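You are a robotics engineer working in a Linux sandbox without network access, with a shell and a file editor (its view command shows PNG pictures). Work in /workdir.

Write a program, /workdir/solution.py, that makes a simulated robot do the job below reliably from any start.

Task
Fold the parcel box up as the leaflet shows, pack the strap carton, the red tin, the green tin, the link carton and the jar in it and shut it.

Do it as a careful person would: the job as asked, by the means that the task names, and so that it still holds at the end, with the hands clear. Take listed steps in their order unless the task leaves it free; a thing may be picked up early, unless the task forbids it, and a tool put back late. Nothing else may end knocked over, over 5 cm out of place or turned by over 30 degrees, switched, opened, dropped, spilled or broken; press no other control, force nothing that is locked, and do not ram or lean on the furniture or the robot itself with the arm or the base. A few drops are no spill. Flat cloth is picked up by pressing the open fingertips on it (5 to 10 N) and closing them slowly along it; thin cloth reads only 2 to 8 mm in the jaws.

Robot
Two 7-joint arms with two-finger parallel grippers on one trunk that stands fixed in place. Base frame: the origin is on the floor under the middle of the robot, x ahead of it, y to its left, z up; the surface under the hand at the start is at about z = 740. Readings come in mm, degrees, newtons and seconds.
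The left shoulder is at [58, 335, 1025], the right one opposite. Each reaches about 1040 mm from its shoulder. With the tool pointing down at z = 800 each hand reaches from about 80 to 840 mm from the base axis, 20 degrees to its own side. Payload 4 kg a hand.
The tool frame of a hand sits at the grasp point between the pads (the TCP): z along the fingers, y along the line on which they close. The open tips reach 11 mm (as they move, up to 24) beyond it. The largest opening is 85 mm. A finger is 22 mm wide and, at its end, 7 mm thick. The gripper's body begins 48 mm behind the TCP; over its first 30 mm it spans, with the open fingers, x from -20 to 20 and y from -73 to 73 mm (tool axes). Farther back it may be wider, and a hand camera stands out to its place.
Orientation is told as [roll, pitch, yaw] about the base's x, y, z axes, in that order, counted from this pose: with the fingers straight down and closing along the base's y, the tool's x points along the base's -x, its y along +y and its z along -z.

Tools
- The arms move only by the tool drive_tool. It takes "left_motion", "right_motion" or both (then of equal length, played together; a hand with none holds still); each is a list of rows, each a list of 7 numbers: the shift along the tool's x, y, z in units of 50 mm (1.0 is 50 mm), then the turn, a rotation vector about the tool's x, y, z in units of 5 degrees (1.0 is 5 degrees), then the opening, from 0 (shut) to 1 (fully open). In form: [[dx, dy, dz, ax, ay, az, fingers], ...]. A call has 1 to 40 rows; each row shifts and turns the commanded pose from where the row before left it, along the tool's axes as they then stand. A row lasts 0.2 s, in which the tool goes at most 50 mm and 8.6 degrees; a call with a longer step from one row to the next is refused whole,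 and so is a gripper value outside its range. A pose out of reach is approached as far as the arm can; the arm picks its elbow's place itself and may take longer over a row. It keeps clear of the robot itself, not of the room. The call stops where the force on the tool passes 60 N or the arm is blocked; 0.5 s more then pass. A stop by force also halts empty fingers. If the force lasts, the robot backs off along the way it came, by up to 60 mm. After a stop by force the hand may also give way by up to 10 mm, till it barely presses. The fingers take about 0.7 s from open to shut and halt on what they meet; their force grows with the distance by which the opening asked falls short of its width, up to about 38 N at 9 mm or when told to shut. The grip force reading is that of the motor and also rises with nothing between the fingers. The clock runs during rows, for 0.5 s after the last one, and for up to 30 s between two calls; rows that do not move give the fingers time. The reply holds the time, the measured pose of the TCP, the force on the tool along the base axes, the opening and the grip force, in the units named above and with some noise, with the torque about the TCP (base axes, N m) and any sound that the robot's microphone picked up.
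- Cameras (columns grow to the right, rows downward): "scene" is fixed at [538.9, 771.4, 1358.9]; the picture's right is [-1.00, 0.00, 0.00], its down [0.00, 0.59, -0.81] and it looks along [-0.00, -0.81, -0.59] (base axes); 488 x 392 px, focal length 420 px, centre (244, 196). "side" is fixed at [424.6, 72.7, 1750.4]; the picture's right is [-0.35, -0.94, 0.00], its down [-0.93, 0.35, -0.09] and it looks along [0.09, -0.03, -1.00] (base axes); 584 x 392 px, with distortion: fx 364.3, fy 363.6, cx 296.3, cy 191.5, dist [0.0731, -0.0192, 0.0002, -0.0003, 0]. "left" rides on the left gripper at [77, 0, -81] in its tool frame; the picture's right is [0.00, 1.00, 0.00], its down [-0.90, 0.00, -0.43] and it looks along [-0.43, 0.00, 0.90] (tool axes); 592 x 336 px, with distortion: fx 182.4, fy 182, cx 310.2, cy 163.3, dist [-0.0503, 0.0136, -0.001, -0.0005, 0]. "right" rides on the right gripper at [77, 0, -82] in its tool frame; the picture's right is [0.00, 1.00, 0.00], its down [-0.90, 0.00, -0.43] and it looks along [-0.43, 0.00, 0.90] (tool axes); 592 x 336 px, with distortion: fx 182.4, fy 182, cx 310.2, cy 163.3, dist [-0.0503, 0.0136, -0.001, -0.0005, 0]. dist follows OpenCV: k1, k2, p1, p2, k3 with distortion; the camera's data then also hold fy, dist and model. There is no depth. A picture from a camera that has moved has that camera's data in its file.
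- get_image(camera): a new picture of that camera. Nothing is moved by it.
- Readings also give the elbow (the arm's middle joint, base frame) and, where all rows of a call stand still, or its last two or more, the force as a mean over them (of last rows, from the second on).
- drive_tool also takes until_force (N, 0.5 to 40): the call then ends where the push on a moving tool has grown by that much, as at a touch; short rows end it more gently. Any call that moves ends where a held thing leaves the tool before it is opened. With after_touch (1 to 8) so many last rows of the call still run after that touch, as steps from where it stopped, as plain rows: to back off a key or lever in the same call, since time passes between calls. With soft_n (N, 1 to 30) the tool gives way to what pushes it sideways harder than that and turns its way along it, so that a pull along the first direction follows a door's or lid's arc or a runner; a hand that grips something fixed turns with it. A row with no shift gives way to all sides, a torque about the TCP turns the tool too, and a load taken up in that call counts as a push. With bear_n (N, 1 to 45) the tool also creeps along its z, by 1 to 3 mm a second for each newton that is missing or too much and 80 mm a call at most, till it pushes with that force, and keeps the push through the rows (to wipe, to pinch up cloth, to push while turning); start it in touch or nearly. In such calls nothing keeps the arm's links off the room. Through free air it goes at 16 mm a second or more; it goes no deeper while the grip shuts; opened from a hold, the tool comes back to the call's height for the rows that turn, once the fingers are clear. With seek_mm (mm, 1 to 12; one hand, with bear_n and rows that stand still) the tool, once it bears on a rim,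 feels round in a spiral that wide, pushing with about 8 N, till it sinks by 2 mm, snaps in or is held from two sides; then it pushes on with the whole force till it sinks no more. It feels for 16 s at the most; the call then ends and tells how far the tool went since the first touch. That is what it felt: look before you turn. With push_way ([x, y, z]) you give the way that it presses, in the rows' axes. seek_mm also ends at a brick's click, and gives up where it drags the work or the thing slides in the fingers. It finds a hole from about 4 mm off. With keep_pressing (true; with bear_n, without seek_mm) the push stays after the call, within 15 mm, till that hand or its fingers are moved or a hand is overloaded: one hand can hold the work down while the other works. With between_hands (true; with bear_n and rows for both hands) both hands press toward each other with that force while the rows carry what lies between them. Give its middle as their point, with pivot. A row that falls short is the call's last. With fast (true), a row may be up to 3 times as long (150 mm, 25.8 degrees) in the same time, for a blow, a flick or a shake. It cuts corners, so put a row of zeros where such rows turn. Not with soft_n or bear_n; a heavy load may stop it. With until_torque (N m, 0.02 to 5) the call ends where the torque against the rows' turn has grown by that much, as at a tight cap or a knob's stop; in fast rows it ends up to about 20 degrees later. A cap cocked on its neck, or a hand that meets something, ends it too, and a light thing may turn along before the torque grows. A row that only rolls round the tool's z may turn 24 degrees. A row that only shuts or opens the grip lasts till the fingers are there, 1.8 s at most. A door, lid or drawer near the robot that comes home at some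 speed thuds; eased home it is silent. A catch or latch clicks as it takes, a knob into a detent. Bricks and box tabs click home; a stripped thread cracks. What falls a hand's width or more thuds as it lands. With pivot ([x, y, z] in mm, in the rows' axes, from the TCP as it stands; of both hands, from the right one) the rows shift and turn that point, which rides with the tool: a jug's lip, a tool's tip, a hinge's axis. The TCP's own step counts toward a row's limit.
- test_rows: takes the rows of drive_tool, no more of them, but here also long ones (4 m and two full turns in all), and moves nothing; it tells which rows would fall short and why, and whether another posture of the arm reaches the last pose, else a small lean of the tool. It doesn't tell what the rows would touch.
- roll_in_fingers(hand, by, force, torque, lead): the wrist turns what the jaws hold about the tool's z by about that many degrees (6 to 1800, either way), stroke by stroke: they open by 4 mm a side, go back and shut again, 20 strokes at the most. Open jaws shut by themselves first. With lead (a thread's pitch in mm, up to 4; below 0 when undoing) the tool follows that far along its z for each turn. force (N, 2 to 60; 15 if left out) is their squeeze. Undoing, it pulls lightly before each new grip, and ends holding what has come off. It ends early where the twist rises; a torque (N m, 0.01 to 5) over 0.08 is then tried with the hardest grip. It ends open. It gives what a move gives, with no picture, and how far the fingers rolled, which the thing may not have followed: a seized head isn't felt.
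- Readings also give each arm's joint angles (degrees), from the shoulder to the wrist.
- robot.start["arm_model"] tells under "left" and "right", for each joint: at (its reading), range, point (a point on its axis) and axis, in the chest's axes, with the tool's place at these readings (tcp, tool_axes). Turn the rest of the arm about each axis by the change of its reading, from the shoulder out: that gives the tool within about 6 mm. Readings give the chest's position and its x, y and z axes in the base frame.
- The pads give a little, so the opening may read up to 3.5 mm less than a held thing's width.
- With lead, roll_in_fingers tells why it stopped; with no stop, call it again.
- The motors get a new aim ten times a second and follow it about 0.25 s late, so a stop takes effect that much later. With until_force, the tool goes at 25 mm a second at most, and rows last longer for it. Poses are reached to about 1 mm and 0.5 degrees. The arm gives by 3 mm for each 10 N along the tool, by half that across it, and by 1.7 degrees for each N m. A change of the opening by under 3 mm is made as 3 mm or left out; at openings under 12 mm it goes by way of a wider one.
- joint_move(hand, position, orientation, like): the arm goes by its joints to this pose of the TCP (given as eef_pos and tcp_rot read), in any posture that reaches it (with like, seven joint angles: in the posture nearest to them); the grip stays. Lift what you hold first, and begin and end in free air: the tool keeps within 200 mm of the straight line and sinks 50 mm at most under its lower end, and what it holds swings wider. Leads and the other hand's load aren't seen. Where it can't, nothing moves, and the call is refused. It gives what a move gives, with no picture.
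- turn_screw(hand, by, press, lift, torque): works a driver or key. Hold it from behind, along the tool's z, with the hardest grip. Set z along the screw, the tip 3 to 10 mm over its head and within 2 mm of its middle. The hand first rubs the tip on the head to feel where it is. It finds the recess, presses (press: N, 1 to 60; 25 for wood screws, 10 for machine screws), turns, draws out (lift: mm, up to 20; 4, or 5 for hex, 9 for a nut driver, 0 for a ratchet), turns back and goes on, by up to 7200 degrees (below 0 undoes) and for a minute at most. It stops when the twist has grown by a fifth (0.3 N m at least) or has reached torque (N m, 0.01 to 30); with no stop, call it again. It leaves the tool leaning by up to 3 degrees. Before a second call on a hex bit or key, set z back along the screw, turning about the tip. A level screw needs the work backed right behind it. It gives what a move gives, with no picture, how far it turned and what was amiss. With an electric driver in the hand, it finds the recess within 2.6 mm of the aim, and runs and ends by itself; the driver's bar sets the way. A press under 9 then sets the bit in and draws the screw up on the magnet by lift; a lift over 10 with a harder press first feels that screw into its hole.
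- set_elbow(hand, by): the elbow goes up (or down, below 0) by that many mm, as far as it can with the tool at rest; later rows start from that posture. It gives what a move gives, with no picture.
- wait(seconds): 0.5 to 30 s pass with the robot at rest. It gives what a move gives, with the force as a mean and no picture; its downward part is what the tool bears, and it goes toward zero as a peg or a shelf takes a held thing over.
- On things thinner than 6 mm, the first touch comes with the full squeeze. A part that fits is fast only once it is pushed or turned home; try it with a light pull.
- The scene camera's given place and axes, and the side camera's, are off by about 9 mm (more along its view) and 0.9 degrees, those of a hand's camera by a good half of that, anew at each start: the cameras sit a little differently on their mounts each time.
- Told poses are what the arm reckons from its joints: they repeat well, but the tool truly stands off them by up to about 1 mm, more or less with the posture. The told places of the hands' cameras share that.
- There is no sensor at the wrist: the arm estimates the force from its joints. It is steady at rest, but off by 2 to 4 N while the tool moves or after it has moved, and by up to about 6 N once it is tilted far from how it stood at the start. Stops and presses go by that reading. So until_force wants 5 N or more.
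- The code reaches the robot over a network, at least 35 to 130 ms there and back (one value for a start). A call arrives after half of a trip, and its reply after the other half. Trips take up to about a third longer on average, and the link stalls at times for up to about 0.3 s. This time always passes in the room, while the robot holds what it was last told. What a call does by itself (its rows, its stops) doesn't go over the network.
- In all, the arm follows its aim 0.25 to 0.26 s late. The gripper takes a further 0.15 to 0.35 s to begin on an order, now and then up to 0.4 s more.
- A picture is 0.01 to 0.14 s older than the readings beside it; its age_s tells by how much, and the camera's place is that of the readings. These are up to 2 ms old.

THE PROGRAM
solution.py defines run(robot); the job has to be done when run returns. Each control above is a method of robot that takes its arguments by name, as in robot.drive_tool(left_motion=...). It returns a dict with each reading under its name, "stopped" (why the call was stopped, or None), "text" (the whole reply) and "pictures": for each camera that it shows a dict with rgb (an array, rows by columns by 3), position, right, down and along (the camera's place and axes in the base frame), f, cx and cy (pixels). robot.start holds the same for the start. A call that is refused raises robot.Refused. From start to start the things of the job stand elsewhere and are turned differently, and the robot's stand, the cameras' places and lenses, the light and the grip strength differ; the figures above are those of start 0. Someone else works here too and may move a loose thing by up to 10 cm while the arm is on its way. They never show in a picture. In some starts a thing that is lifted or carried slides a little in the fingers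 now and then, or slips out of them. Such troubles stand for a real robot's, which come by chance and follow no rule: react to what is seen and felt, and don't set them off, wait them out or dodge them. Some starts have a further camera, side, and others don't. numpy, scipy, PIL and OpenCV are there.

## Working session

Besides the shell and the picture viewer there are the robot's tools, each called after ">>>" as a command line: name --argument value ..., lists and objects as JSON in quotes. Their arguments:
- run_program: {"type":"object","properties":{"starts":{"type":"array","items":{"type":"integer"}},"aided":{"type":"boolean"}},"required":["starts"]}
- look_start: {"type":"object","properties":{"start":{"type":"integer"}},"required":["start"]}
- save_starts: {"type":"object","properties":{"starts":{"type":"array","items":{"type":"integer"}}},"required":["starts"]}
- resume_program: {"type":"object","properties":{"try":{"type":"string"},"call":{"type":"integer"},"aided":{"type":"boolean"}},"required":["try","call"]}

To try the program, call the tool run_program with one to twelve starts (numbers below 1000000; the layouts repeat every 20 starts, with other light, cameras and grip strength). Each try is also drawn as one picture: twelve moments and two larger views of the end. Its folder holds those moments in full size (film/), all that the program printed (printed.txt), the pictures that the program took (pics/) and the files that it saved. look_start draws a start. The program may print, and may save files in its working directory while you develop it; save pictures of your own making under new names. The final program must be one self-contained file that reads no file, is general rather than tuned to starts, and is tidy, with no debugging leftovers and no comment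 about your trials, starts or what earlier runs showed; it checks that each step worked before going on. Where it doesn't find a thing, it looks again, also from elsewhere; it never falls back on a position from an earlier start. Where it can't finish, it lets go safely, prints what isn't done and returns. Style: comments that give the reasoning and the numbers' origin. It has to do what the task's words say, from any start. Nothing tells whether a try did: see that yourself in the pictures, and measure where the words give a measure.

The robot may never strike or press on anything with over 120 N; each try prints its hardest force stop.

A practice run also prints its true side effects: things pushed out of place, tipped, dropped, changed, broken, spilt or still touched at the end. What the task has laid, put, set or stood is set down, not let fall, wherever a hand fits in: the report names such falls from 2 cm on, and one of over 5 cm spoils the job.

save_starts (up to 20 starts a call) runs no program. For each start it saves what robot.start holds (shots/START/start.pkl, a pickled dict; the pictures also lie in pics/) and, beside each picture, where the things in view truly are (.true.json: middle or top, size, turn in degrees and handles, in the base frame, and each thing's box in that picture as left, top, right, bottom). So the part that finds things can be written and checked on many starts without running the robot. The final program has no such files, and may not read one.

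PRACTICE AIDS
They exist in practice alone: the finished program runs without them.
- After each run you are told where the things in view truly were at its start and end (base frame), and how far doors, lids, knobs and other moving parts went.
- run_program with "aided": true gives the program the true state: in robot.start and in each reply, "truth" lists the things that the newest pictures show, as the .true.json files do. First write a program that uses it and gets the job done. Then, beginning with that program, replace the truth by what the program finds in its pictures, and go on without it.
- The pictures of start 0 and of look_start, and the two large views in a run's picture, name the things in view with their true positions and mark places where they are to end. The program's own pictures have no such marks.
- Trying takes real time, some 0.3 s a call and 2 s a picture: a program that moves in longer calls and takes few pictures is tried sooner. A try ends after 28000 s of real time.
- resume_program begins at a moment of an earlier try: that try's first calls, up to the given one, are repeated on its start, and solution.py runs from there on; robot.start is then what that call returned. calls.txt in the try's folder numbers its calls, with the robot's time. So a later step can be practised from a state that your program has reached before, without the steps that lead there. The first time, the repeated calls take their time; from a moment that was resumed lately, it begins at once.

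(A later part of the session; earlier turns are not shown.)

View /tmp/a.png

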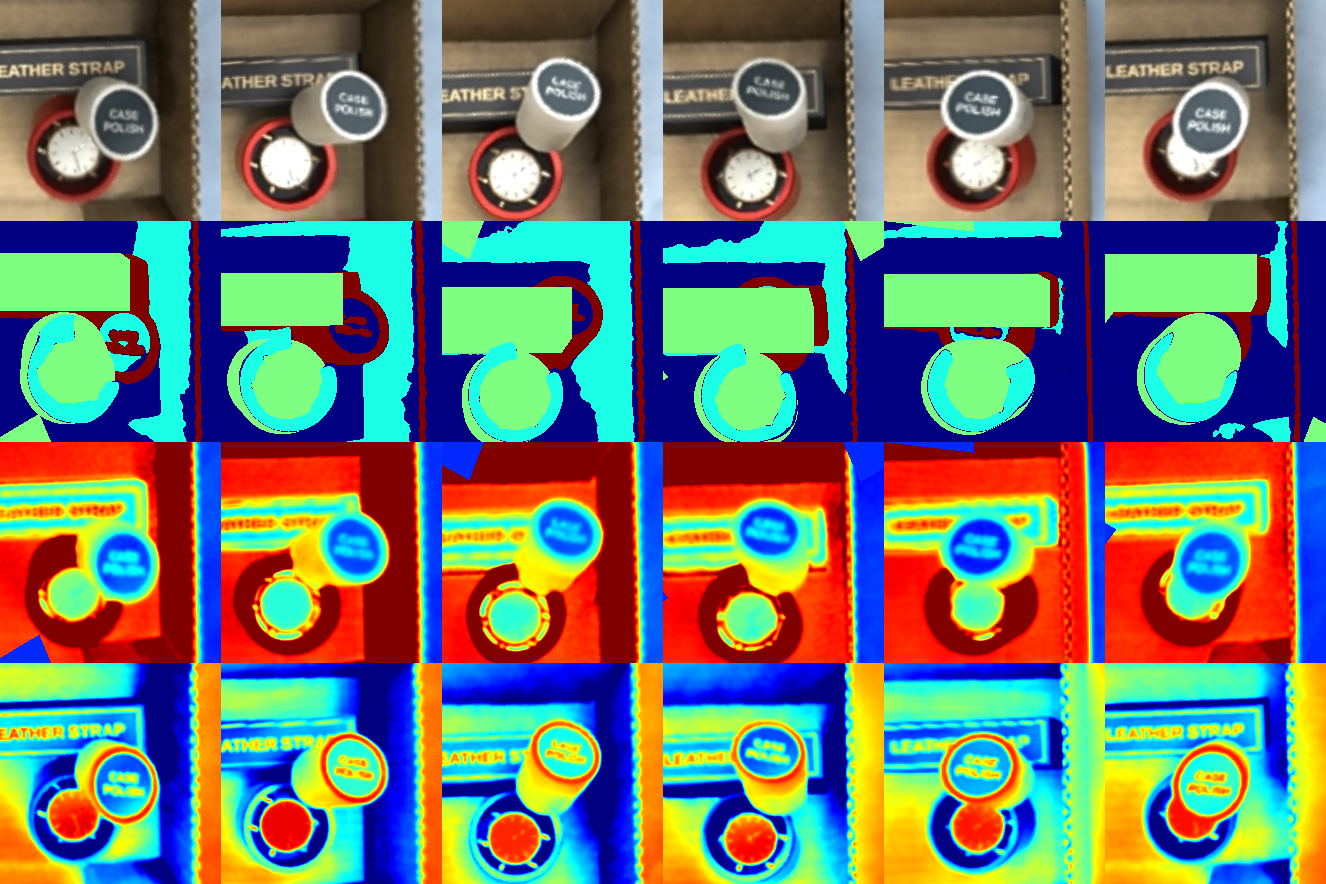

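```bash
cd /workdir/w && sed -n 80,147p p/a_model.py; sed -n 110,230p p/b_vision.py
```

```text
             [(110, -66), (147.7, -66), (147.7, -100.5), (138, -120.8), (110, -120.8)]),
            ("back ear", ("side", s), (0, EAR_Y), (0, 1),
             [(110, 66), (147.7, 66), (147.7, 97), (137.5, 116.5), (110, 116.5)]),
            ("wing", "lid", (WING_X, 0), (1, 0),
             [(WING_X, 119), (108, 120.2), (113.8, 123.4), (123.3, 132.8), (130.5, 143.5), (137, 158),
              (137, 221), (WING_X, 235)]),
            ("tab", "inner", (0, 0), (0, -1), [(41, FRONT_EDGE), (76, FRONT_EDGE), (76, -162.7), (41, -162.7)]),
        ):
            cut[name, s] = (parent, (s * crease[0], crease[1]), (s * way[0], way[1]),
                            [(s * x, y) for x, y in outline])
    return cut


PATTERN = _pattern()


def _rim():
    """Points every 5 mm along all outlines: their panel, place and the edge's direction."""
    panel, place, along = [], [], []
    for i, (_, _, _, outline) in enumerate(PATTERN.values()):
        for a, b in zip(np.array(outline, float), np.roll(outline, -1, 0)):
            length = np.linalg.norm(b - a)
            for t in np.arange(3.5, length - 3, 5.0):
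                panel.append(i)
                place.append([*(a + (b - a) * t / length), 0])
                along.append([*(b - a) / length, 0])
    return np.array(panel), np.array(place), np.array(along)


RIM_PANEL, RIM_PLACE, RIM_ALONG = _rim()


class Box:
    """Where the card lies, and the angle of each crease (0 is flat, 90 is square)."""

    def __init__(self, origin, yaw, angles=()):
        self.origin, self.yaw, self.angles = np.array(origin, float), float(yaw), dict(angles)

    def but(self, angles=(), shift=(0, 0), turn=0.0):
        return Box(self.origin + [*shift[:2], 0], self.yaw + turn, {**self.angles, **dict(angles)})

    def world(self, point):
        return self.origin + np.asarray(point, float) @ turned(Z, self.yaw).T

    def local(self, point):
        return (np.asarray(point, float) - self.origin) @ turned(Z, self.yaw)

    def panels(self):
        """For each panel the turn and shift that take its flat place to its true one."""
        placed = {None: (turned(Z, self.yaw), self.origin)}
        for name, (parent, crease, way, _) in PATTERN.items():
            R, t = placed[parent]
            # The three creases of the rolled front spring back about alike, so one angle serves them.
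            if angle := self.angles.get("front" if name in ("top", "inner") else name):
                fold = turned((way[1], -way[0], 0), angle)
                pivot = np.array([*crease, CARD / 2])
                R, t = R @ fold, t + R @ (pivot - fold @ pivot)
            placed[name] = (R, t)
        return [placed[name] for name in PATTERN]

    def solids(self):
        """The corners of each panel, on both of its faces."""
        return [np.array([(x, y, z) for x, y in outline for z in (0, CARD)]) @ R.T + t
                for (R, t), (_, _, _, outline) in zip(self.panels(), PATTERN.values())]

    def carry(self, panel, flat, shift=1):
        """Points of the flat blank, each on its panel, in the base frame (directions: shift=0)."""
        R, t = (np.array(part) for part in zip(*self.panels()))
        return card, bare

    def evidence(self, grid):
        card, bare = self.kinds(grid.points())
        return card.astype(np.float32) - bare

    def shadow(self, solids, grid):
        eye = self.eye
        return grid.draw([cast(solid, eye, grid.z) for solid in solids])


def search(views, box, yaws, half):
    """The best place for the box's outline within a square, over a list of turns."""
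    area, best = Grid(box.origin, half + 320, 4.0), (-np.inf, box)
    stamp = Grid(box.origin, 320, 4.0)
    seen = [view.evidence(area) for view in views]
    for turn in yaws:
        solids = box.but(turn=turn).solids()
        score = 0
        for view, evidence in zip(views, seen):
            inside = view.shadow(solids, stamp)
            # Card inside the outline counts, and so does bare table in a band around it.
            band = cv2.dilate(inside, np.ones((9, 9), np.uint8))
            score = score + cv2.matchTemplate(evidence, 2.0 * inside.astype(np.float32) - band, cv2.TM_CCORR)
        cell = np.unravel_index(np.argmax(score), score.shape)
        if score[cell] > best[0]:
            best = (score[cell], box.but(shift=np.array(cell) * 4.0 - half, turn=turn))
    return best[1]


def scan(views, box, name, angles):
    """The box with that angle of one crease which explains the pictures best.

    Where they tell nothing, the angle that was expected wins: each degree off it costs half a cell.
    """
    grid = Grid(box.world((0, 55, 0)), 330, 1.5)
    seen = [view.evidence(grid) for view in views]
    tries = [box.but({name: float(a)}) for a in angles]
    scores = [sum((evidence * view.shadow(solids, grid)).sum() for view, evidence in zip(views, seen))
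              for solids in (option.solids() for option in tries)]
    return tries[int(np.argmax(scores - 0.5 * np.abs(angles - box.angles.get(name, 0))))]


def edge_matches(view, box):
    """Pairs the box's outline with the card's edge in a picture.

    Gives the panels and flat places of the outline's points, the outward normals, the rays (in
    the camera's axes) on which the edge was seen, the size of a pixel there, and how many points
    had a clear view but no edge.
    """
    eye, axes = view.camera()
    grid = Grid(box.world((0, 55, 0)), 400, 1.0)
    inside = view.shadow(box.solids(), grid)
    low, high = (cast(box.carry(RIM_PANEL, RIM_PLACE + Z * z), eye, grid.z) for z in (0, CARD))
    along = cast(box.carry(RIM_PANEL, RIM_PLACE + RIM_ALONG), eye, grid.z) - low
    normal = np.cross(along, Z) / np.maximum(np.linalg.norm(along, axis=1, keepdims=True), 1e-6)
    normal *= np.where(grid.read(inside, low + 5 * normal) > grid.read(inside, low - 5 * normal), -1, 1)[:, None]
    upper = np.sum((high - low) * normal, 1) > 0
    point = np.where(upper[:, None], high, low)
    keep = np.linalg.norm(along, axis=1) > 0.5
    for offset, wanted in ((-8, 1), (-3, 1), (2, 0), (5, 0), (9, 0)):
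        keep &= np.abs(grid.read(inside, point + offset * normal) - wanted) < 0.3
    pixel = 1 / np.maximum(np.linalg.norm(view.pixels(point + normal) - view.pixels(point), axis=1), 1e-3)
    index = np.flatnonzero(keep & (pixel < 4))
    if not len(index):
        return None
    offsets = np.linspace(-10, 10, 41)
    across = point[index, None] + offsets[:, None] * normal[index, None]
    card, bare = view.kinds(across)
    warmth = np.nan_to_num(view.colours(across)[0])
    clear = (card | bare).sum(1) > 41 - 8 * pixel[index] - 3
    found = clear & card[:, :4].all(1) & bare[:, -4:].all(1)
    missed = int(np.sum(clear & ((card.sum(1) > 32) | (bare.sum(1) > 32)) & ~found))
    step = np.clip(np.argmax(warmth < 0.5, 1), 1, None)
    before, after = (warmth[np.arange(len(index)), k] for k in (step - 1, step))
    offset = offsets[step - 1] + 0.5 * (before - 0.5) / np.maximum(before - after, 1e-6)
    index, offset = index[found], offset[found]
    rays = (point[index] + offset[:, None] * normal[index] - eye) @ axes
    flat = RIM_PLACE[index] + Z * CARD * upper[index, None]
    return RIM_PANEL[index], flat, normal[index], rays, pixel[index], missed


def fit(views, box, slack=(), calibrate=False):
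    """Fits the box's outline to the card's edges. Gives the box and the share of edge that agrees.

    slack names the creases that may move, each with how far (a standard deviation). With
    calibrate the views' mounts are fitted too, in place.
    """
    slack = dict(slack)
    mounts = list({id(view.mount): view.mount for view in views}.values()) if calibrate else []
    # The mounts are told to about 5 mm and 0.5 degrees.
    spread = np.array([30, 30, 10, *slack.values(), *[5, 5, 5, 0.5, 0.5, 0.5] * len(mounts)], float)
    guess = np.concatenate([np.zeros(3 + len(slack)), *mounts])

    def unpack(v):
        angles = {name: box.angles.get(name, 0) + d for name, d in zip(slack, v[3:])}
        return box.but(angles, v[:2], v[2]), dict(zip(map(id, mounts), v[3 + len(slack):].reshape(-1, 6)))

    def errors(v, pairs):
        model, sits = unpack(v)
        parts = []
        for view, (panel, flat, normal, rays, pixel, _) in pairs:
            eye, axes = view.camera(sits.get(id(view.mount)))
            gap = cast(eye + rays @ axes.T, eye, view.table) - cast(model.carry(panel, flat), eye, view.table)
            parts.append(np.sum(gap * normal, 1) / pixel)
        return np.concatenate(parts)

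    for width in (3.0, 1.5, 0.8, 0.6):              # pixels; errors beyond it count less and less
        pairs = [(view, match) for view in views if (match := edge_matches(view, unpack(guess)[0]))]
        if sum(len(match[0]) for _, match in pairs) < 30:
            return box, 0.0
        for _ in range(2):
            error = errors(guess, pairs)
            slope = np.stack([(errors(guess + 0.01 * d, pairs) - error) / 0.01 for d in np.eye(len(guess))], 1)
            weighted = slope.T / (1 + (error / width) ** 2)
            guess = guess - np.linalg.solve(weighted @ slope + np.diag(spread ** -2), weighted @ error + guess / spread ** 2)
        for mount in mounts:
            mount[:] = unpack(guess)[1][id(mount)]
    error = errors(guess, pairs)
    return unpack(guess)[0], np.sum(np.abs(error) < 1.5) / (len(error) + sum(match[5] for _, match in pairs))
```

```bash
cd /workdir/w; ls; wc -l p/*.py; cat p/f_pack.py
```

```text
__pycache__
a.png
all_scene0.png
all_scene1.png
all_side0.png
all_side1.png
b.png
build.py
c.png
ck_ajar.pkl
ck_backup.pkl
ck_down.pkl
ck_dragged.pkl
ck_ears.pkl
ck_flap.pkl
ck_front.pkl
ck_front2.pkl
ck_over.pkl
ck_pinched.pkl
ck_rolled.pkl
ck_sides.pkl
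ck_tucked.pkl
ck_up.pkl
ck_upright.pkl
ck_wings.pkl
cov.pkl
cov.py
cs.py
dev.py
dv.py
e1.py
ed.py
ex.py
grip.png
jarset.pkl
jarset.py
jj.py
js.py
jt.pkl
jt.py
jt2.py
jt3.pkl
jt3.py
lg
lifts.py
lp
lq
lt
mk
mont.py
ortho.npy
ortho.py
outl.py
ov.py
p
p_085
p_110
p_116
q18.pkl
rb.py
rect.py
sc.py
show.py
sol.py
t.py
t2.py
t3.py
t4.py
t5.py
t6.py
t7.py
t8.py
tb.py
truth17.pkl
up.py
x50.py
  148 p/a_model.py
  229 p/b_vision.py
  171 p/c_rig.py
  182 p/c_things.py
  215 p/d_job.py
  419 p/e_fold.py
  443 p/f_pack.py
 1807 total


# ---------------------------------------------------------------------------------------------
# Packing and shutting.
# ---------------------------------------------------------------------------------------------
BITE = 14.0                              # the fingertips go this far down from a standing thing's top
SQUEEZE = 12.0                           # asked that much narrower than a thing, the grip is at its hardest
CARRY = 58.0                             # a carried thing's foot: 13 mm over the walls, in case it slides
HOVER = 75.0                             # the fingertips' height for a close look
PITCHES = (0, -15, 15, -30, 30)          # of a hand that takes a tilted thing, or lays it down


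def cheapest(options):
    return min(options, key=lambda option: option[0])


def astride(tip, camera, pitch, gap):
    """A hand that is pitched about the line on which its fingers close."""
    return Pose(tip, camera, pitch * level(camera), gap)


def hull(pose):
    """Points on the lowest faces of the fingers, of their links, of the gripper's body and of the camera."""
    tips = tip_length(pose.gap)
    points = [(x, s * (pose.gap / 2 + out), tips - up) for x in np.linspace(-11, 11, 5) for s in SIDES
              for out, up in ((0, 0), (6, 0), (13, 6), (24, 45))]
    points += [(x, y, -48) for x in (-20, 20) for y in np.linspace(-73, 73, 7)]
    points += [(x, y, -70) for x in (-35, 50, 75, 100) for y in (-30, 0, 30)]
    return pose.tcp + np.array(points) @ pose.axes.T


def headroom(pose, obstacles):
    """How close a hand passes to any of some points on its way straight down to a pose."""
    apart = hull(pose)[:, None] - obstacles
    apart[..., 2] = np.maximum(apart[..., 2], 0)
    return np.linalg.norm(apart, axis=-1).min()


def sight(pose, point, obstacles):
    """How close the hand camera's line of sight to a point passes to any of some points above that one."""
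    ray = pose.tcp + pose.axes @ [CAMERA_OUT, 0, tip_length(0) - CAMERA_UP] - point
    apart = obstacles[obstacles[:, 2] > point[2] + 10] - point
    return np.linalg.norm(apart - np.outer(np.clip(apart @ ray / (ray @ ray), 0, 1), ray), axis=1).min()


class Packer(Folder):
    """Packs the things and shuts the lid."""

    def __init__(self, rig):
        super().__init__(rig)
        self.views, self.overviews = [], 0
        self.packed = {}                             # the solids of the things in the box, in its frame
        self.handled = {}                            # where the fingers last had to do with a thing
        self.place = None                            # where in the box the thing in hand is to go

    def overview(self):
        """Pictures of the table all round the box; each time they are taken from somewhat other places."""
        self.views, self.overviews = [], self.overviews + 1
        aside = self.overviews % 3 - 1
        for hand in HANDS:
            self.withdraw(OTHER[hand])
            # From this height the fingertips clear the standing leaflets, which are 265 mm high.
            self.views += [self.look(hand, (x, SIGN[hand] * (y - 50 * abs(aside))),
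                                     SIGN[hand] * (camera + 40 * aside), 400)
                           for x, y, camera in ((300, 260, 0), (620, 300, -45), (700, 220, 45))]
        self.room = Room(self.views, self.box)

    def look_in(self, hand):
        """A picture from over the box, which also brings the box's place up to date."""
        self.withdraw(OTHER[hand])
        view = self.look(hand, self.box.world((0, -20, 0)), 0, self.ceiling + CAMERA_UP)
        box, share = self.read([view])
        if share > 0.9:
            self.box = box
        else:
            self.locate()
        return view

    def free_place(self, thing):
        """A thing's place in the box, moved aside if one that was packed before lies within 6 mm of it."""
        def cost(shift):
            overlap = max([thing.inset(solid - (*thing.place + shift, 0), thing.turn).max() + 6
                           for solid in self.packed.values()] + [0])
            return 3 * overlap + np.linalg.norm(shift)
        return thing.place + min((np.array([x, y]) for x in range(-8, 9, 2) for y in range(-8, 9, 2)), key=cost)

    def in_box(self, thing, hand):
        """The middle and axes of a thing that stands in its place, else None."""
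        view = self.look_in(hand)
        misfit, foot, yaw = thing.spot(view, self.box.world((*self.place, CARD)), 30, alone=False)
        return thing.upright(foot, yaw) if misfit < 1 and self.settled(thing, *thing.upright(foot, yaw)) else None

    def settled(self, thing, middle, axes, slack=0.0):
        """Whether a thing lies flat on the box's floor, near enough to its place to leave room for the others."""
        *spot, z = self.box.local(middle)
        aslant = (thing.length - thing.width) / 2 * abs(axes[:, 0] @ level(self.box.yaw + thing.turn + 90))
        return (max(np.linalg.norm(spot - self.place), aslant) < 8 + slack and thing.askew(axes) < 15
                and z - thing.extent(axes, Z) / 2 < CARD + 8)

    def find(self, thing, afresh):
        """Where a thing stands on the table, as well as the overview tells."""
        for again in range(TRIES):
            if again or afresh or not self.views:
                self.overview()
            misfit, foot, yaw = cheapest(thing.spot(view, np.array([*view.eye[:2], self.table]), 340)
                                         for view in self.views)
            if misfit < 0.75:                        # stricter than the close look: there is more to mistake
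                return foot, yaw
        raise Hitch("it was not found")

    def track(self, thing):
        """Looks all round the place where a thing was last handled for how it lies now, else gives None."""
        last, others = self.handled.pop(thing), [self.box.world(solid) for solid in self.packed.values()]
        self.overview()
        hand = "left" if last[1] > 0 else "right"
        self.withdraw(OTHER[hand])
        grid = Grid((*last[:2], self.table + 20), 300, 2.0)
        evidence = thing.evidence(self.look(hand, last, 0, 400), grid, others)
        # A patch of its colour and size stands out; one that has fallen seldom gets further than 100 mm.
        small, large = (cv2.GaussianBlur(evidence, (0, 0), thing.width / part) for part in (8, 2.5))
        score = small - 0.5 * large - np.linalg.norm(grid.points() - last, axis=-1) / 400
        score[self.room.inside(grid.points()) < 0] = -9
        obstacles = self.obstacles()
        for _ in range(3):
            spot = grid.place(*np.unravel_index(np.argmax(score), score.shape))
            score[np.linalg.norm(grid.points() - spot, axis=-1) < 35] = -9
            hand, views = "left" if spot[1] > 0 else "right", []
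            self.withdraw(OTHER[hand])
            for camera in range(-150, 151, 60):
                pose = self.rig.in_reach(hand, Pose(spot + Z * HOVER, camera, gap=80))
                if headroom(pose, obstacles) > 12 and self.room.clearance(hull(pose), tall=True).min() > 15:
                    self.rig.fly(hand, pose, self.table + self.ceiling, still=3)
                    views.append(self.picture(hand))
            if len(views) > 1 and (lying := thing.trace(views, spot, self.box, others)):
                return lying
        return None

    def obstacles(self):
        return np.concatenate([self.box.carry(RIM_PANEL, RIM_PLACE), *map(self.box.world, self.packed.values())])

    def berth(self, thing, flip, pitch, height, gap):
        """The hand with a thing in its place; height is that of the fingertips over the box's floor."""
        return astride(self.box.world((*self.place, CARD + height)), self.box.yaw + thing.turn + flip, pitch, gap)

    def awkwardness(self, hand, pose, obstacles):
        """What speaks against bringing a hand down to a pose: its reach, the wrist's roll, what is in its way."""
        spans = [self.rig.span(hand, pose.but(Z * z)) for z in (0, HOVER)]
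        roll = abs(wrap(pose.camera - heading(pose.wrist - self.rig.shoulder[hand])))
        fingers = pose.tip + np.outer(SIDES, pose.axes[:, 1]) * (pose.gap / 2 + 10)
        room = headroom(pose, obstacles)
        return (20 * max(0, NEAREST - min(spans), max(spans) - FARTHEST) + 0.03 * roll + max(0, roll - 140)
                + 2 * max(0, 12 - room) + 40 * max(0, 5 - room) + max(0, 14 - self.room.clearance(fingers).min()) ** 2
                + 3 * max(0, 15 - self.room.clearance(hull(pose), tall=True).min()))

    def plan(self, thing, foot, yaw):
        """For a standing thing: the hand, the camera's heading at it, its flip in the box, and the pitch in both."""
        obstacles, height, options = self.obstacles(), thing.height - BITE, []
        for hand in HANDS:
            for pitch in (0, -7, 7, -14, 14):
                put, flip = min((self.awkwardness(hand, self.berth(thing, flip, pitch, height, thing.width + 10),
                                                  obstacles), flip) for flip in (0, 180))
                for camera in range(0, 360, 15) if thing.round else (yaw, yaw + 180):
                    grip = astride(foot + Z * height, camera, pitch, thing.width + 24)
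                    hidden = 3 * max(0, 30 - sight(grip.but(z=self.table + HOVER), foot + Z * thing.height, obstacles))
                    options.append((put + self.awkwardness(hand, grip, obstacles) + hidden + 2 * abs(pitch)
                                    + 30 * (SIGN[hand] * foot[1] < 0), hand, camera, flip, pitch))
        return min(options)[1:]

    def seize(self, hand, thing, grip, width):
        """Comes down astride a thing and grips it."""
        self.handled[thing] = grip.tip
        self.descend(hand, grip, 8)
        # Lying askew, it may turn in the grip till its narrowest side is between the fingers.
        narrowest = width if thing.round else min(width, thing.height)
        self.rig.move(hand, grip.but(gap=width).opened(narrowest - SQUEEZE), still=6)
        if not self.holds(hand) or self.rig.gap(hand) > width + 4:
            raise Hitch("the fingers missed it")

    def holds(self, hand):
        """The pads give, so the gap may read up to 3.5 mm narrower than the thing."""
        return self.rig.gap(hand) > self.rig.aim[hand].gap + SQUEEZE - 5

    def pick(self, thing, foot, yaw):
        """Grips a thing that stands on the table, after a close look. Gives the hand and how it is to be put."""
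        height = thing.height - BITE
        for _ in range(TRIES):
            hand, camera, flip, pitch = self.plan(thing, foot, yaw)
            self.withdraw(OTHER[hand])
            self.lift(hand)
            self.travel(hand, astride(foot + Z * HOVER, camera, pitch, thing.width + 24))
            self.rig.wait(0.5)
            view, expected = self.picture(hand), (foot, yaw)
            misfit, foot, yaw = thing.spot(view, foot, 130)
            if misfit > 1:
                raise Hitch("it is no longer where it was")
            foot, yaw = thing.measure(view, foot, yaw)
            turn = 0 if thing.round else wrap(2 * (yaw - expected[1])) / 2
            if np.linalg.norm(foot - expected[0]) < 12 and abs(turn) < 12:
                break
        grip = astride(foot + Z * height, camera + turn, pitch, thing.width + 24)
        self.rig.move(hand, grip.but(z=foot[2] + thing.height + 30))
        self.seize(hand, thing, grip, thing.width)
        return hand, (flip, pitch, height, thing.width), height

    def grips(self, thing, middle, axes):
        """The ways to take hold of a thing as it lies: (what speaks against it, hand, pose, width)."""
        if not thing.round:                          # across its most level sides, but a long one not by its ends
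            ways = sorted(axes.T[thing.length > 60:], key=lambda axis: abs(axis[2]))
            closings = [heading(axis) for axis in ways if abs(axis[2]) < abs(ways[0][2]) + 0.3]
        elif thing.askew(axes) > 15:                 # a tilted can has one level diameter
            closings = [heading(axes[:, 2]) + 90]
        else:
            closings = range(0, 180, 15)
        obstacles = self.obstacles()
        for hand, closing, side, pitch in product(HANDS, closings, (-90, 90), PITCHES):
            camera, width, options = closing + side, thing.extent(axes, level(closing)), []
            # The fingertips go 2 mm past its middle, if need be a little to one side or less deep.
            for aside, up in ((0, 0), (-5, 0), (5, 0), (0, 4)):
                grip = astride(middle + aside * level(camera) + Z * (up - 2), camera, pitch, width + 12)
                cost = abs(aside) + 2 * up + 0.2 * abs(pitch) + 3 * max(0, width - thing.width)
                options.append((cost + self.awkwardness(hand, grip, obstacles), hand, grip, width))
            yield cheapest(options)

    def retrieve(self, thing, middle, axes):
        """Grips a thing as it lies. Pitched one way here and the other in the box, the hand turns it nearly flat."""
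        obstacles, options = self.obstacles(), []
        for (cost, hand, grip, width), flip, pitch in product(self.grips(thing, middle, axes), (0, 180), PITCHES):
            turn = self.berth(thing, flip, pitch, 0, width).axes @ grip.axes.T
            height = thing.extent(turn @ axes, Z) / 2 + (turn @ (grip.tip - middle))[2]
            askew = thing.askew(turn @ axes)         # let go under about 50 degrees, each thing lies down flat
            options.append((cost + askew + 10 * max(0, askew - 40) + 0.2 * abs(pitch),
                            hand, grip, (flip, pitch, height, width)))
        _, hand, grip, put = cheapest(
            (cost + self.awkwardness(hand, self.berth(thing, *put[:3], put[3] + 10), obstacles), hand, grip, put)
            for cost, hand, grip, put in sorted(options, key=lambda option: option[0])[:200])
        if headroom(grip, obstacles) < 3:
            self.draw_out(thing, middle, axes)
            raise Hitch("there was no room for the fingers")
        self.withdraw(OTHER[hand])
        self.lift(hand)
        self.travel(hand, grip.but(Z * (thing.extent(axes, Z) / 2 + 25)))
        self.seize(hand, thing, grip, put[3])
        return hand, put, max(grip.tip[2] - self.table, put[2])

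    def draw_out(self, thing, middle, axes):
        """Moves a thing that lies hard by the walls away from them, while the other hand holds the box."""
        x, y, _ = self.box.local(middle)
        frame, solid = Frame(self.box, 1 if x > 0 else -1), thing.solid(middle, axes)
        way = level(heading(self.box.origin - middle) + 180 * (abs(x) > SIDE_X or abs(y) > BASE_Y))
        top = Pose(solid[solid[:, 2] > solid[:, 2].max() - 3].mean(0), frame.way(0))
        self.handled[thing] = middle
        self.begin(frame, top.but(z=self.table + self.ceiling))
        self.hold_corner(frame)
        if top.tip[2] > self.table + WALL + 8:       # it stands out over the walls, and is pushed from behind
            start, stroke = top.but(-38 * way, z=self.table + WALL + 5), 55 * way
            self.descend(frame.hand, start.but(z=top.tip[2] + 15))
        else:                                        # it is drawn along by the fingertips' friction
            self.descend(frame.hand, top.but(Z * 8))
            self.rig.move(frame.hand, top.but(-Z * 10), step=3, until_force=6)
            start, stroke = self.rig.pose(frame.hand).but(-Z * 6 / STIFFNESS), 25 * way
        self.rig.move(frame.hand, start, start.but(stroke), step=3)
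        self.rig.move(frame.hand, start.but(stroke + Z * 40), step=10)

    def carry(self, hand, goal, hang):
        """Takes what hangs that far under the fingertips to above a pose, low and round the open lid."""
        height = self.table + CARRY + hang

        def detour(pose):
            x, y, _ = self.box.local(pose.tip)
            wide = np.copysign(max(abs(x), WING_X + 75), x)
            corners = [(x, y, 0), (wide, y, 0), (wide, 0, 0)] if y > 40 and abs(x) + y > 190 else [(x, y, 0)]
            return [Pose([*self.box.world(corner)[:2], height], pose.camera, pose.lean, pose.gap) for corner in corners]
        if self.rig.aim[hand].tip[2] < height + 10:
            out = detour(self.rig.aim[hand])
            self.rig.move(hand, out[0], step=15, laden=True)
            self.rig.move(hand, *out, step=25, laden=True)
        back = detour(goal)[::-1]
        self.rig.fly(hand, back[0], self.rig.aim[hand].tip[2], step=25, laden=True)
        self.rig.move(hand, *back, step=25, still=3, laden=True)
        if not self.holds(hand):
            raise Hitch("it slipped out")

    def set_down(self, hand, goal):
        """Lowers a held thing till it stands, and lets go."""
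        self.rig.move(hand, goal.but(z=self.rig.aim[hand].tip[2]), laden=True)
        self.rig.move(hand, goal.but(-8 * Z), step=5, until_force=7, laden=True)
        here = self.rig.pose(hand)
        # One that slid in the fingers stands early too, but by less than any thing is high.
        if here.tip[2] > goal.tip[2] + 15:
            raise Hitch("it came down on something")
        here = here.opened(self.rig.gap(hand) + 12)
        self.rig.move(hand, here, still=5)
        self.rig.move(hand, here.but(z=self.table + HOVER + 20), step=15)

    def bring(self, thing, hand, put, hang):
        """Sets a held thing in its place. If that fails with it still in the fingers, it is put back."""
        source = self.rig.aim[hand]

        def goal():
            return self.berth(thing, *put).opened(source.gap)
        try:
            self.carry(hand, goal(), hang)
            # A picture from this close can't place the box, but it shows whether it is still there.
            box, share = self.read([self.picture(hand)])
            if share < 0.8 or np.linalg.norm(box.origin - self.box.origin) + 2 * abs(box.yaw - self.box.yaw) > 6:
                self.look_in(hand)
                self.withdraw(OTHER[hand])
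                self.carry(hand, goal(), hang)
            self.set_down(hand, goal())
        except Hitch:
            if self.holds(hand):
                self.carry(hand, source, hang)
                self.set_down(hand, source)
            raise
        finally:
            self.handled[thing] = self.rig.aim[hand].tip

    def stow(self, thing, number):
        """Finds a thing, takes it to its place and looks whether it is there."""
        self.place = self.free_place(thing)
        lying = thing in self.handled and self.track(thing)
        if not (lying and self.settled(thing, *lying, slack=np.clip(3 * number - 6, 0, 12))):
            hand, put, hang = self.retrieve(thing, *lying) if lying else self.pick(thing, *self.find(thing, number))
            self.bring(thing, hand, put, hang)
            lying = self.in_box(thing, hand)
        if lying:
            self.packed[thing] = self.box.local(thing.solid(*lying))
        return bool(lying)

    def tilt_lid(self, frame):
        """Sets the crease between the back wall and the lid, which then rests at about 35 degrees."""
        lean = self.reaching_lean(frame, -15, 235)
        self.begin(frame, frame.pose(-15, 200, self.ceiling, 90, (lean, 0)))
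        self.hold_corner(frame)
        self.swing_lid(frame, -15, lean, 64)
        self.locate()

    @staticmethod
    def straddle(frame, front, back, z, lean=0.0):
        """The hand over the lid, by the y of both fingertips and the back one's height. A lean lowers the front one."""
        gap = (back - front) / cosd(lean)
        return frame.pose(0, (front + back) / 2, z - gap / 2 * sind(lean), 0, (lean, 270), gap=gap)

    def lower_lid(self, frame):
        """The back finger brings the lid down to about 25 degrees, with the front one before the flap."""
        def behind(back, lid, out):
            y, z = self.on_lid(back, lid, out)
            return self.straddle(frame, y - STROKE, y, z + 3)
        back, lid = self.box.angles["back"], self.box.angles["lid"]
        # The finger slides toward the crease as the lid comes down, so that the other passes the flap.
        way = [behind(back - 14, lid - 6, 112).but(z=behind(back, lid, 108).tip[2])]
        way += [behind(b, max(a, lid + 3), out) for b, a, out in (
            (back + 10, 38, 112), (80, 38, 110), (90, 40, 100), (90, 50, 88), (90, 60, 76), (90, 68, 66))]
        if self.ajar() < 25:                         # the flap stands on the front wall
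            way = [behind(90, 68, 66)]
        self.begin(frame, way[0].but(z=self.table + self.ceiling))
        self.hold_corner(frame)
        self.descend(frame.hand, way[0])
        self.rig.move(frame.hand, *way, step=8)

    def guide_flap(self, frame, deepest):
        """The front finger bends the flap in and guides it behind the wall like a shoehorn. Tells if it went in.

        As far as the arm reaches, the finger leans away from the flap's crease, which would jam on it.
        """
        lean = next((tilt for tilt in (12, 8, 4)
                     if self.rig.span(frame.hand, self.straddle(frame, deepest, 6, 72, tilt)) < FARTHEST + 8), 0)
        for front, z, share in ((-69, 72, 0), (-61, 72, 0.5), (deepest, 72, 1), (deepest, 62, 1),
                                (deepest - 4, 57, 0.67), (-69, 53, 0)):
            self.rig.move(frame.hand, self.straddle(frame, front, 6, z, share * lean), step=3, still=2)
        return self.rig.lag(frame.hand)[2] < 4       # inside, it holds the hand up by 2 mm; on the wall, by 6

    def tuck_flap(self, frame):
        """Shuts the lid with its flap behind the front wall, whose inner face is at y = -61."""
        def span(*place):
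            return self.straddle(frame, *place)
        self.lower_lid(frame)
        if any(self.guide_flap(frame, deepest) for deepest in (-51.5, -48, -55)):
            self.rig.move(frame.hand, span(-75, 6, 53), span(-75, 6, 44), step=3, until_force=15)
            # The lid creeps open until its wings have snapped past the back ears. That takes about
            # 8 N at its edge, so the finger goes there low enough to keep the flap in.
            self.rig.move(frame.hand, span(-75, 6, 57), span(-82, -42, 60), step=6, still=3)
            self.rig.move(frame.hand, span(-82, -42, 38), step=3, until_force=20)
            self.rig.wait(SETTLE)
        here = self.rig.aim[frame.hand]
        self.rig.move(frame.hand, here.but(Z * 20), here.but(z=self.table + 160), step=8)
        self.box.angles.update(back=88, lid=90)
        self.doubts["flap"] = (30, 120)
        self.locate()

    def press_lid(self, frame):
        """Presses the lid's edge home, a little past level."""
        self.withdraw(frame.other)
        self.travel(frame.hand, frame.pose(0, -45, 90, 0), 110)
        self.rig.move(frame.hand, frame.pose(0, -45, 43, 0), step=3, until_force=20)
        self.rig.wait(SETTLE)
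        self.rig.move(frame.hand, frame.pose(0, -45, 70, 0), step=4)
        self.box.angles.update(back=88, lid=92)
        self.locate()

    def ajar(self):
        """The lid's angle to the level. It is 15 degrees when the flap's edge stands on the front wall."""
        return 180 - self.box.angles["back"] - self.box.angles["lid"]

    def shut(self, number):
        self.doubts.update(back=(24, 96), lid=(-9, 99))
        self.outlooks = across(20) + [(250, 0, 0)]   # only a slanting view shows a lid that is ajar
        if self.box.angles["lid"] < 25:
            self.tilt_lid(Frame.of(self.box, self.nearer_hand()))
        if self.ajar() > 12:
            self.tuck_flap(Frame.of(self.box, self.nearer_hand()))
        if self.ajar() <= 12:
            self.press_lid(Frame.of(self.box, self.nearer_hand()))
        return self.ajar() < 6

    def place_for_packing(self, number):
        """The raised lid mustn't come to hang over a thing, or close beside it."""
        return self.slide(540, [(x, y, 0) for x in (-120, -60, 0, 60, 120) for y in (90, 130)],
                          [(x, y, 0) for x in (-100, 100) for y in (-60, 90)]) or number

    def pack(self):
        if self.box.origin[0] > 575:                 # the front wall is on the far side, at the end of the reach
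            self.attempt("sliding the box", self.place_for_packing)
        for thing in THINGS:
            # Getting back a thing that has slipped may take several goes.
            self.attempt("packing the " + thing.name, self.stow, thing, tries=2 * TRIES)
        self.attempt("shutting the lid", self.shut)


def run(robot):
    job = Packer(Rig(robot))
    stages = {"finding the blank": job.survey, "folding the box": job.fold, "packing and shutting it": job.pack}
    try:
        for stage in list(stages):
            stages[stage]()
            del stages[stage]
    except (Hitch, robot.Refused) as hitch:
        print(f"Gave up, since {hitch}. Not done: {', '.join(stages)}.")
    for hand in HANDS:
        try:
            job.withdraw(hand)
        except (Hitch, robot.Refused) as hitch:
            print(f"The {hand} hand could not be taken clear: {hitch}")
```

```bash
cd /workdir/w; cat p/c_things.py
```

```text
# ---------------------------------------------------------------------------------------------
# The things to pack.
# ---------------------------------------------------------------------------------------------
# Ranges of warmth and tint. In the box, grey takes on much of the card's warmth.
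GREY, RED = ((0.2, 0.87), (-0.22, 0.22)), ((0.6, 9), (-9, -0.25))
GREEN, YELLOW = ((-9, 0.9), (0.22, 9)), ((0.9, 9), (0.25, 9))


class Thing:
    """One of the things: a block, or a can if it is as long as wide.

    hue is the range of warmth and of tint of its body. zones paint its top, from the rim inward:
    between which distances from the outline it has which warmth, tint and light. limit lies midway
    between its own misfit in poor light and that of what looks most like it. place is where it goes
    in the box, and turn its long side's heading.
    """

    def __init__(self, name, size, hue, zones, limit, place, turn):
        self.name, self.hue, self.zones, self.limit, self.place, self.turn = name, hue, zones, limit, place, turn
        self.length, self.width, self.height = size
        self.round = self.length == self.width
        # Points about its middle, some 6 mm apart. For a can each layer's square is drawn in to a disc.
        cube = np.stack(np.meshgrid(*[np.linspace(-0.5, 0.5, 2 * (side // 12) + 2) for side in size]), -1).reshape(-1, 3)
        cube = cube[np.abs(cube).max(1) == 0.5]
        if self.round:
            cube[:, :2] *= (np.abs(cube[:, :2]).max(1) / np.linalg.norm(cube[:, :2], axis=1))[:, None]
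        self.skin = cube * size

    def inset(self, points, yaw):
        """How far points, counted from its middle, lie inside its outline."""
        x, y, _ = np.abs(np.moveaxis(points @ turned(Z, yaw), -1, 0))
        return self.width / 2 - np.hypot(x, y) if self.round else np.minimum(self.length / 2 - x, self.width / 2 - y)

    def solid(self, middle, axes):
        return middle + self.skin @ axes.T

    def upright(self, foot, yaw):
        """Its middle and axes when it stands."""
        return foot + Z * self.height / 2, turned(Z, yaw)

    def extent(self, axes, way):
        return np.ptp(self.skin @ axes.T @ way)

    def askew(self, axes):
        """By how many degrees it is off lying flat. A block is low enough on its side too."""
        return float(np.degrees(np.arccos(min(np.abs(axes[2, 2 if self.round else 1:]).max(), 1))))

    def shading(self, light, stamp, rim, middle):
        """The misfit of the contrast between its middle and its rim, which holds in shade too."""
        return 2 * (cv2.filter2D(light, -1, middle - rim) - self.zones[1][2][2] + self.zones[0][2][2]) ** 2

    def spot(self, view, centre, half, alone=True):
        """The likeliest place for it in a square around a foot point: (misfit, foot, yaw).

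        A misfit under 1 is a match. If it stands alone, bare table must show around it.
        """
        grid, stamp = Grid(centre + Z * self.height, half + 70, 2.0), Grid((0, 0, 0), 70, 2.0).points()
        points = grid.points()
        colours = np.nan_to_num(np.stack(view.colours(points), -1), nan=-9)
        # Strong colours vary more with blur, and light with the hand's shadow and with glare.
        errors = [np.minimum(np.sum(((colours - (warmth, tint, light)) / (
            0.14 + 0.35 * abs(warmth), 0.1 + 0.5 * abs(tint), 1.3)) ** 2, -1), 3).astype(np.float32)
            for _, _, (warmth, tint, light) in self.zones]
        bare = view.kinds(points)[1].astype(np.float32)
        # Nearly level rays show walls, not tops.
        slant = np.linalg.norm((points - view.eye)[..., :2], axis=-1) / (view.eye[2] - grid.z)
        best = (np.inf, centre, 0.0)
        for yaw in [0] if self.round else range(0, 180, 6):
            inset = self.inset(stamp, yaw)
            rim, middle, around = (zone / zone.sum() for low, high, *_ in (*self.zones, (-14, -5))
                                   for zone in [((inset >= low) & (inset <= high)).astype(np.float32)])
            misfit = (0.5 * cv2.filter2D(errors[0], -1, rim) + 0.5 * cv2.filter2D(errors[1], -1, middle)
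                      + self.shading(colours[..., 2], stamp, rim, middle) + np.maximum(slant - 0.8, 0) ** 2
                      + alone * 2 * (1 - cv2.filter2D(bare, -1, around)) ** 2)[35:-35, 35:-35] / self.limit
            row, column = np.unravel_index(np.argmin(misfit), misfit.shape)
            if misfit[row, column] < best[0]:
                best = (float(misfit[row, column]), grid.place(row + 35, column + 35) - Z * self.height, float(yaw))
        return best

    def measure(self, view, foot, yaw):
        """Its foot point and yaw more exactly, by its whole outline in the colour of its rim."""
        rim = np.array(self.zones[0][2][:2]) * 0.8
        for reach, turns in ((12, np.arange(-20, 21, 4)), (3, np.arange(-4, 4.1, 0.5))):
            area, stamp = Grid(foot, 80 + reach, 0.5), Grid(foot, 80, 0.5)
            share = np.stack(view.colours(area.points())[:2], -1) @ rim / (rim @ rim)
            evidence = np.nan_to_num(np.clip(2 * share - 1, -1, 1)).astype(np.float32)
            turns = [0] if self.round else turns
            scores = []
            for turn in turns:
                inside = view.shadow([self.solid(*self.upright(foot, yaw + turn))], stamp)
                scores.append(cv2.matchTemplate(evidence, inside.astype(np.float32), cv2.TM_CCORR))
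            # Blur makes the peak flat, so its middle is taken.
            scores = np.array(scores)
            weight = np.maximum(scores - scores.max() + 60, 0)
            turn, row, column = np.indices(scores.shape).reshape(3, -1) @ weight.ravel() / weight.sum()
            foot = foot + np.array([0.5 * row - reach, 0.5 * column - reach, 0])
            yaw += np.interp(turn, range(len(turns)), turns)
        return foot, yaw

    def evidence(self, view, grid, others):
        """1 where its body's colour shows, and -1 where card or bare table does.

        Grey tells nothing where it may belong to one of the other things, given as solids.
        """
        points = grid.points()
        warmth, tint, _ = view.colours(points)
        (coolest, warmest), (low, high) = self.hue
        own = (warmth > coolest) & (warmth < warmest) & (tint > low) & (tint < high)
        evidence = np.where(own, 1, np.where(np.logical_or(*view.kinds(points)), -1, -0.2))
        unknown = np.isnan(warmth) | (view.shadow(others, grid) > 0) & (np.abs(tint) < GREY[1][1])
        return np.where(unknown, 0, evidence).astype(np.float32)

    def trace(self, views, spot, box, others):
        """How it lies, in whatever way, by its outline in pictures from all round a spot.

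        Gives its middle and axes, or None if what is there has another shape.
        """
        table, best = box.origin[2], (-np.inf, spot)
        for z in range(10, 71, 10):                  # the pictures agree on the plane through its middle
            grid = Grid((*spot[:2], table + z), 45, 1.5)
            score = cv2.GaussianBlur(sum(self.evidence(view, grid, others) for view in views), (0, 0), self.width / 6)
            if score.max() > best[0]:
                best = (score.max(), grid.place(*np.unravel_index(np.argmax(score), score.shape)))
        start, seen = best[1], []
        grid, eyes = Grid(start, 0.8 * self.length + 30, 1.25), [view.eye for view in views]
        for view, eye in zip(views, eyes):           # card that stands between it and the camera may hide it
            screens = [solid for solid, (R, t) in zip(box.solids(), box.panels())
                       if ((eye - t) @ R[:, 2]) * ((start - t) @ R[:, 2]) < 0]
            evidence = self.evidence(view, grid, others)
            seen.append(np.where(view.shadow(screens, grid) & (evidence < 0), 0, evidence))
        seen = np.array(seen)

        def outlines(middle, axes):
            return np.array([grid.draw([cast(self.solid(middle, axes), eye, grid.z)]) for eye in eyes])

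        def rated(middle, axes):
            middle = middle + Z * max(0, table + self.extent(axes, Z) / 2 - middle[2])
            return np.sum(seen * outlines(middle, axes)), middle, axes
        # A random search: many attitudes first, then ever smaller steps from the best few.
        dice = np.random.default_rng(0)
        guesses = [rated(start, axes) for axes in Rotation.random(300, random_state=0).as_matrix()]
        for keep, size, count in ((16, 6, 80), (4, 2.5, 150), (1, 1, 300)):
            guesses = sorted(guesses, key=lambda guess: -guess[0])[:keep]
            for k in np.repeat(range(keep), count):
                step = dice.normal(0, size, 6) * (dice.random(6) < 0.5)
                guess = rated(guesses[k][1] + step[:3], turned(step[3:], 100 / self.length) @ guesses[k][2])
                guesses[k] = max(guesses[k], guess, key=lambda guess: guess[0])
        inside = outlines(*guesses[0][1:])
        around = np.array([cv2.dilate(layer, np.ones((9, 9), np.uint8)) for layer in inside]) - inside
        right, wrong = np.sum(inside * (seen > 0)), np.sum(inside * (seen < -0.5)) + np.sum(around * (seen > 0))
        return guesses[0][1:] if right > 0.15 * inside.sum() and wrong < 0.35 * right else None


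class Jar(Thing):
    """It is hardly more coloured than a stain on the table, but has a white ring all round its dark label."""

    def shading(self, light, stamp, rim, middle):
        inset, angle = self.inset(stamp, 0), np.degrees(np.arctan2(stamp[..., 1], stamp[..., 0]))
        contrasts = []
        for toward in range(0, 360, 60):
            ring, label = ((np.abs(wrap(angle - toward)) <= 30) & (inset >= low) & (inset <= high)
                           for low, high in ((-0.5, 2.7), (3.5, 7.5)))
            contrasts.append(cv2.filter2D(light, -1, (ring / ring.sum() - label / label.sum()).astype(np.float32)))
        return 1.2 * np.exp(-10 * np.maximum(np.min(contrasts, 0), -0.1))


# Sizes and colours are measured in close pictures. The places leave 5 mm beside each thing for
# opening the fingers, which are 14 mm thick, and keep clear of where the wings and the flap go in.
THINGS = (
    Thing("strap carton", (100, 28, 19), GREY, [(1, 8, (0.44, 0, -0.65)), (11, 14, (0.76, 0.07, -0.25))],
          0.9, (-40, -23), 0),
    Thing("red tin", (51, 51, 24), RED, [(1, 4, (1.7, -0.62, -0.8)), (14, 26, (0.46, 0.03, 0.3))],
          1.4, (-50, 25), 90),
    Thing("green tin", (51, 51, 24), GREEN, [(1, 4, (-0.17, 0.66, -0.5)), (13, 26, (0.32, -0.02, -0.3))],
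          1.3, (50, 25), 90),
    Thing("link carton", (42, 28, 19), YELLOW, [(1, 4, (1.65, 0.44, 0.05)), (5, 14, (1.9, 0.52, 0))],
          0.9, (52, -26), 90),
    Jar("jar", (33, 33, 28), GREY, [(0, 3, (0.3, 0.01, 0.15)), (5, 17, (0.18, 0.04, -0.3))],
        0.9, (0, 33), 0),
)
```

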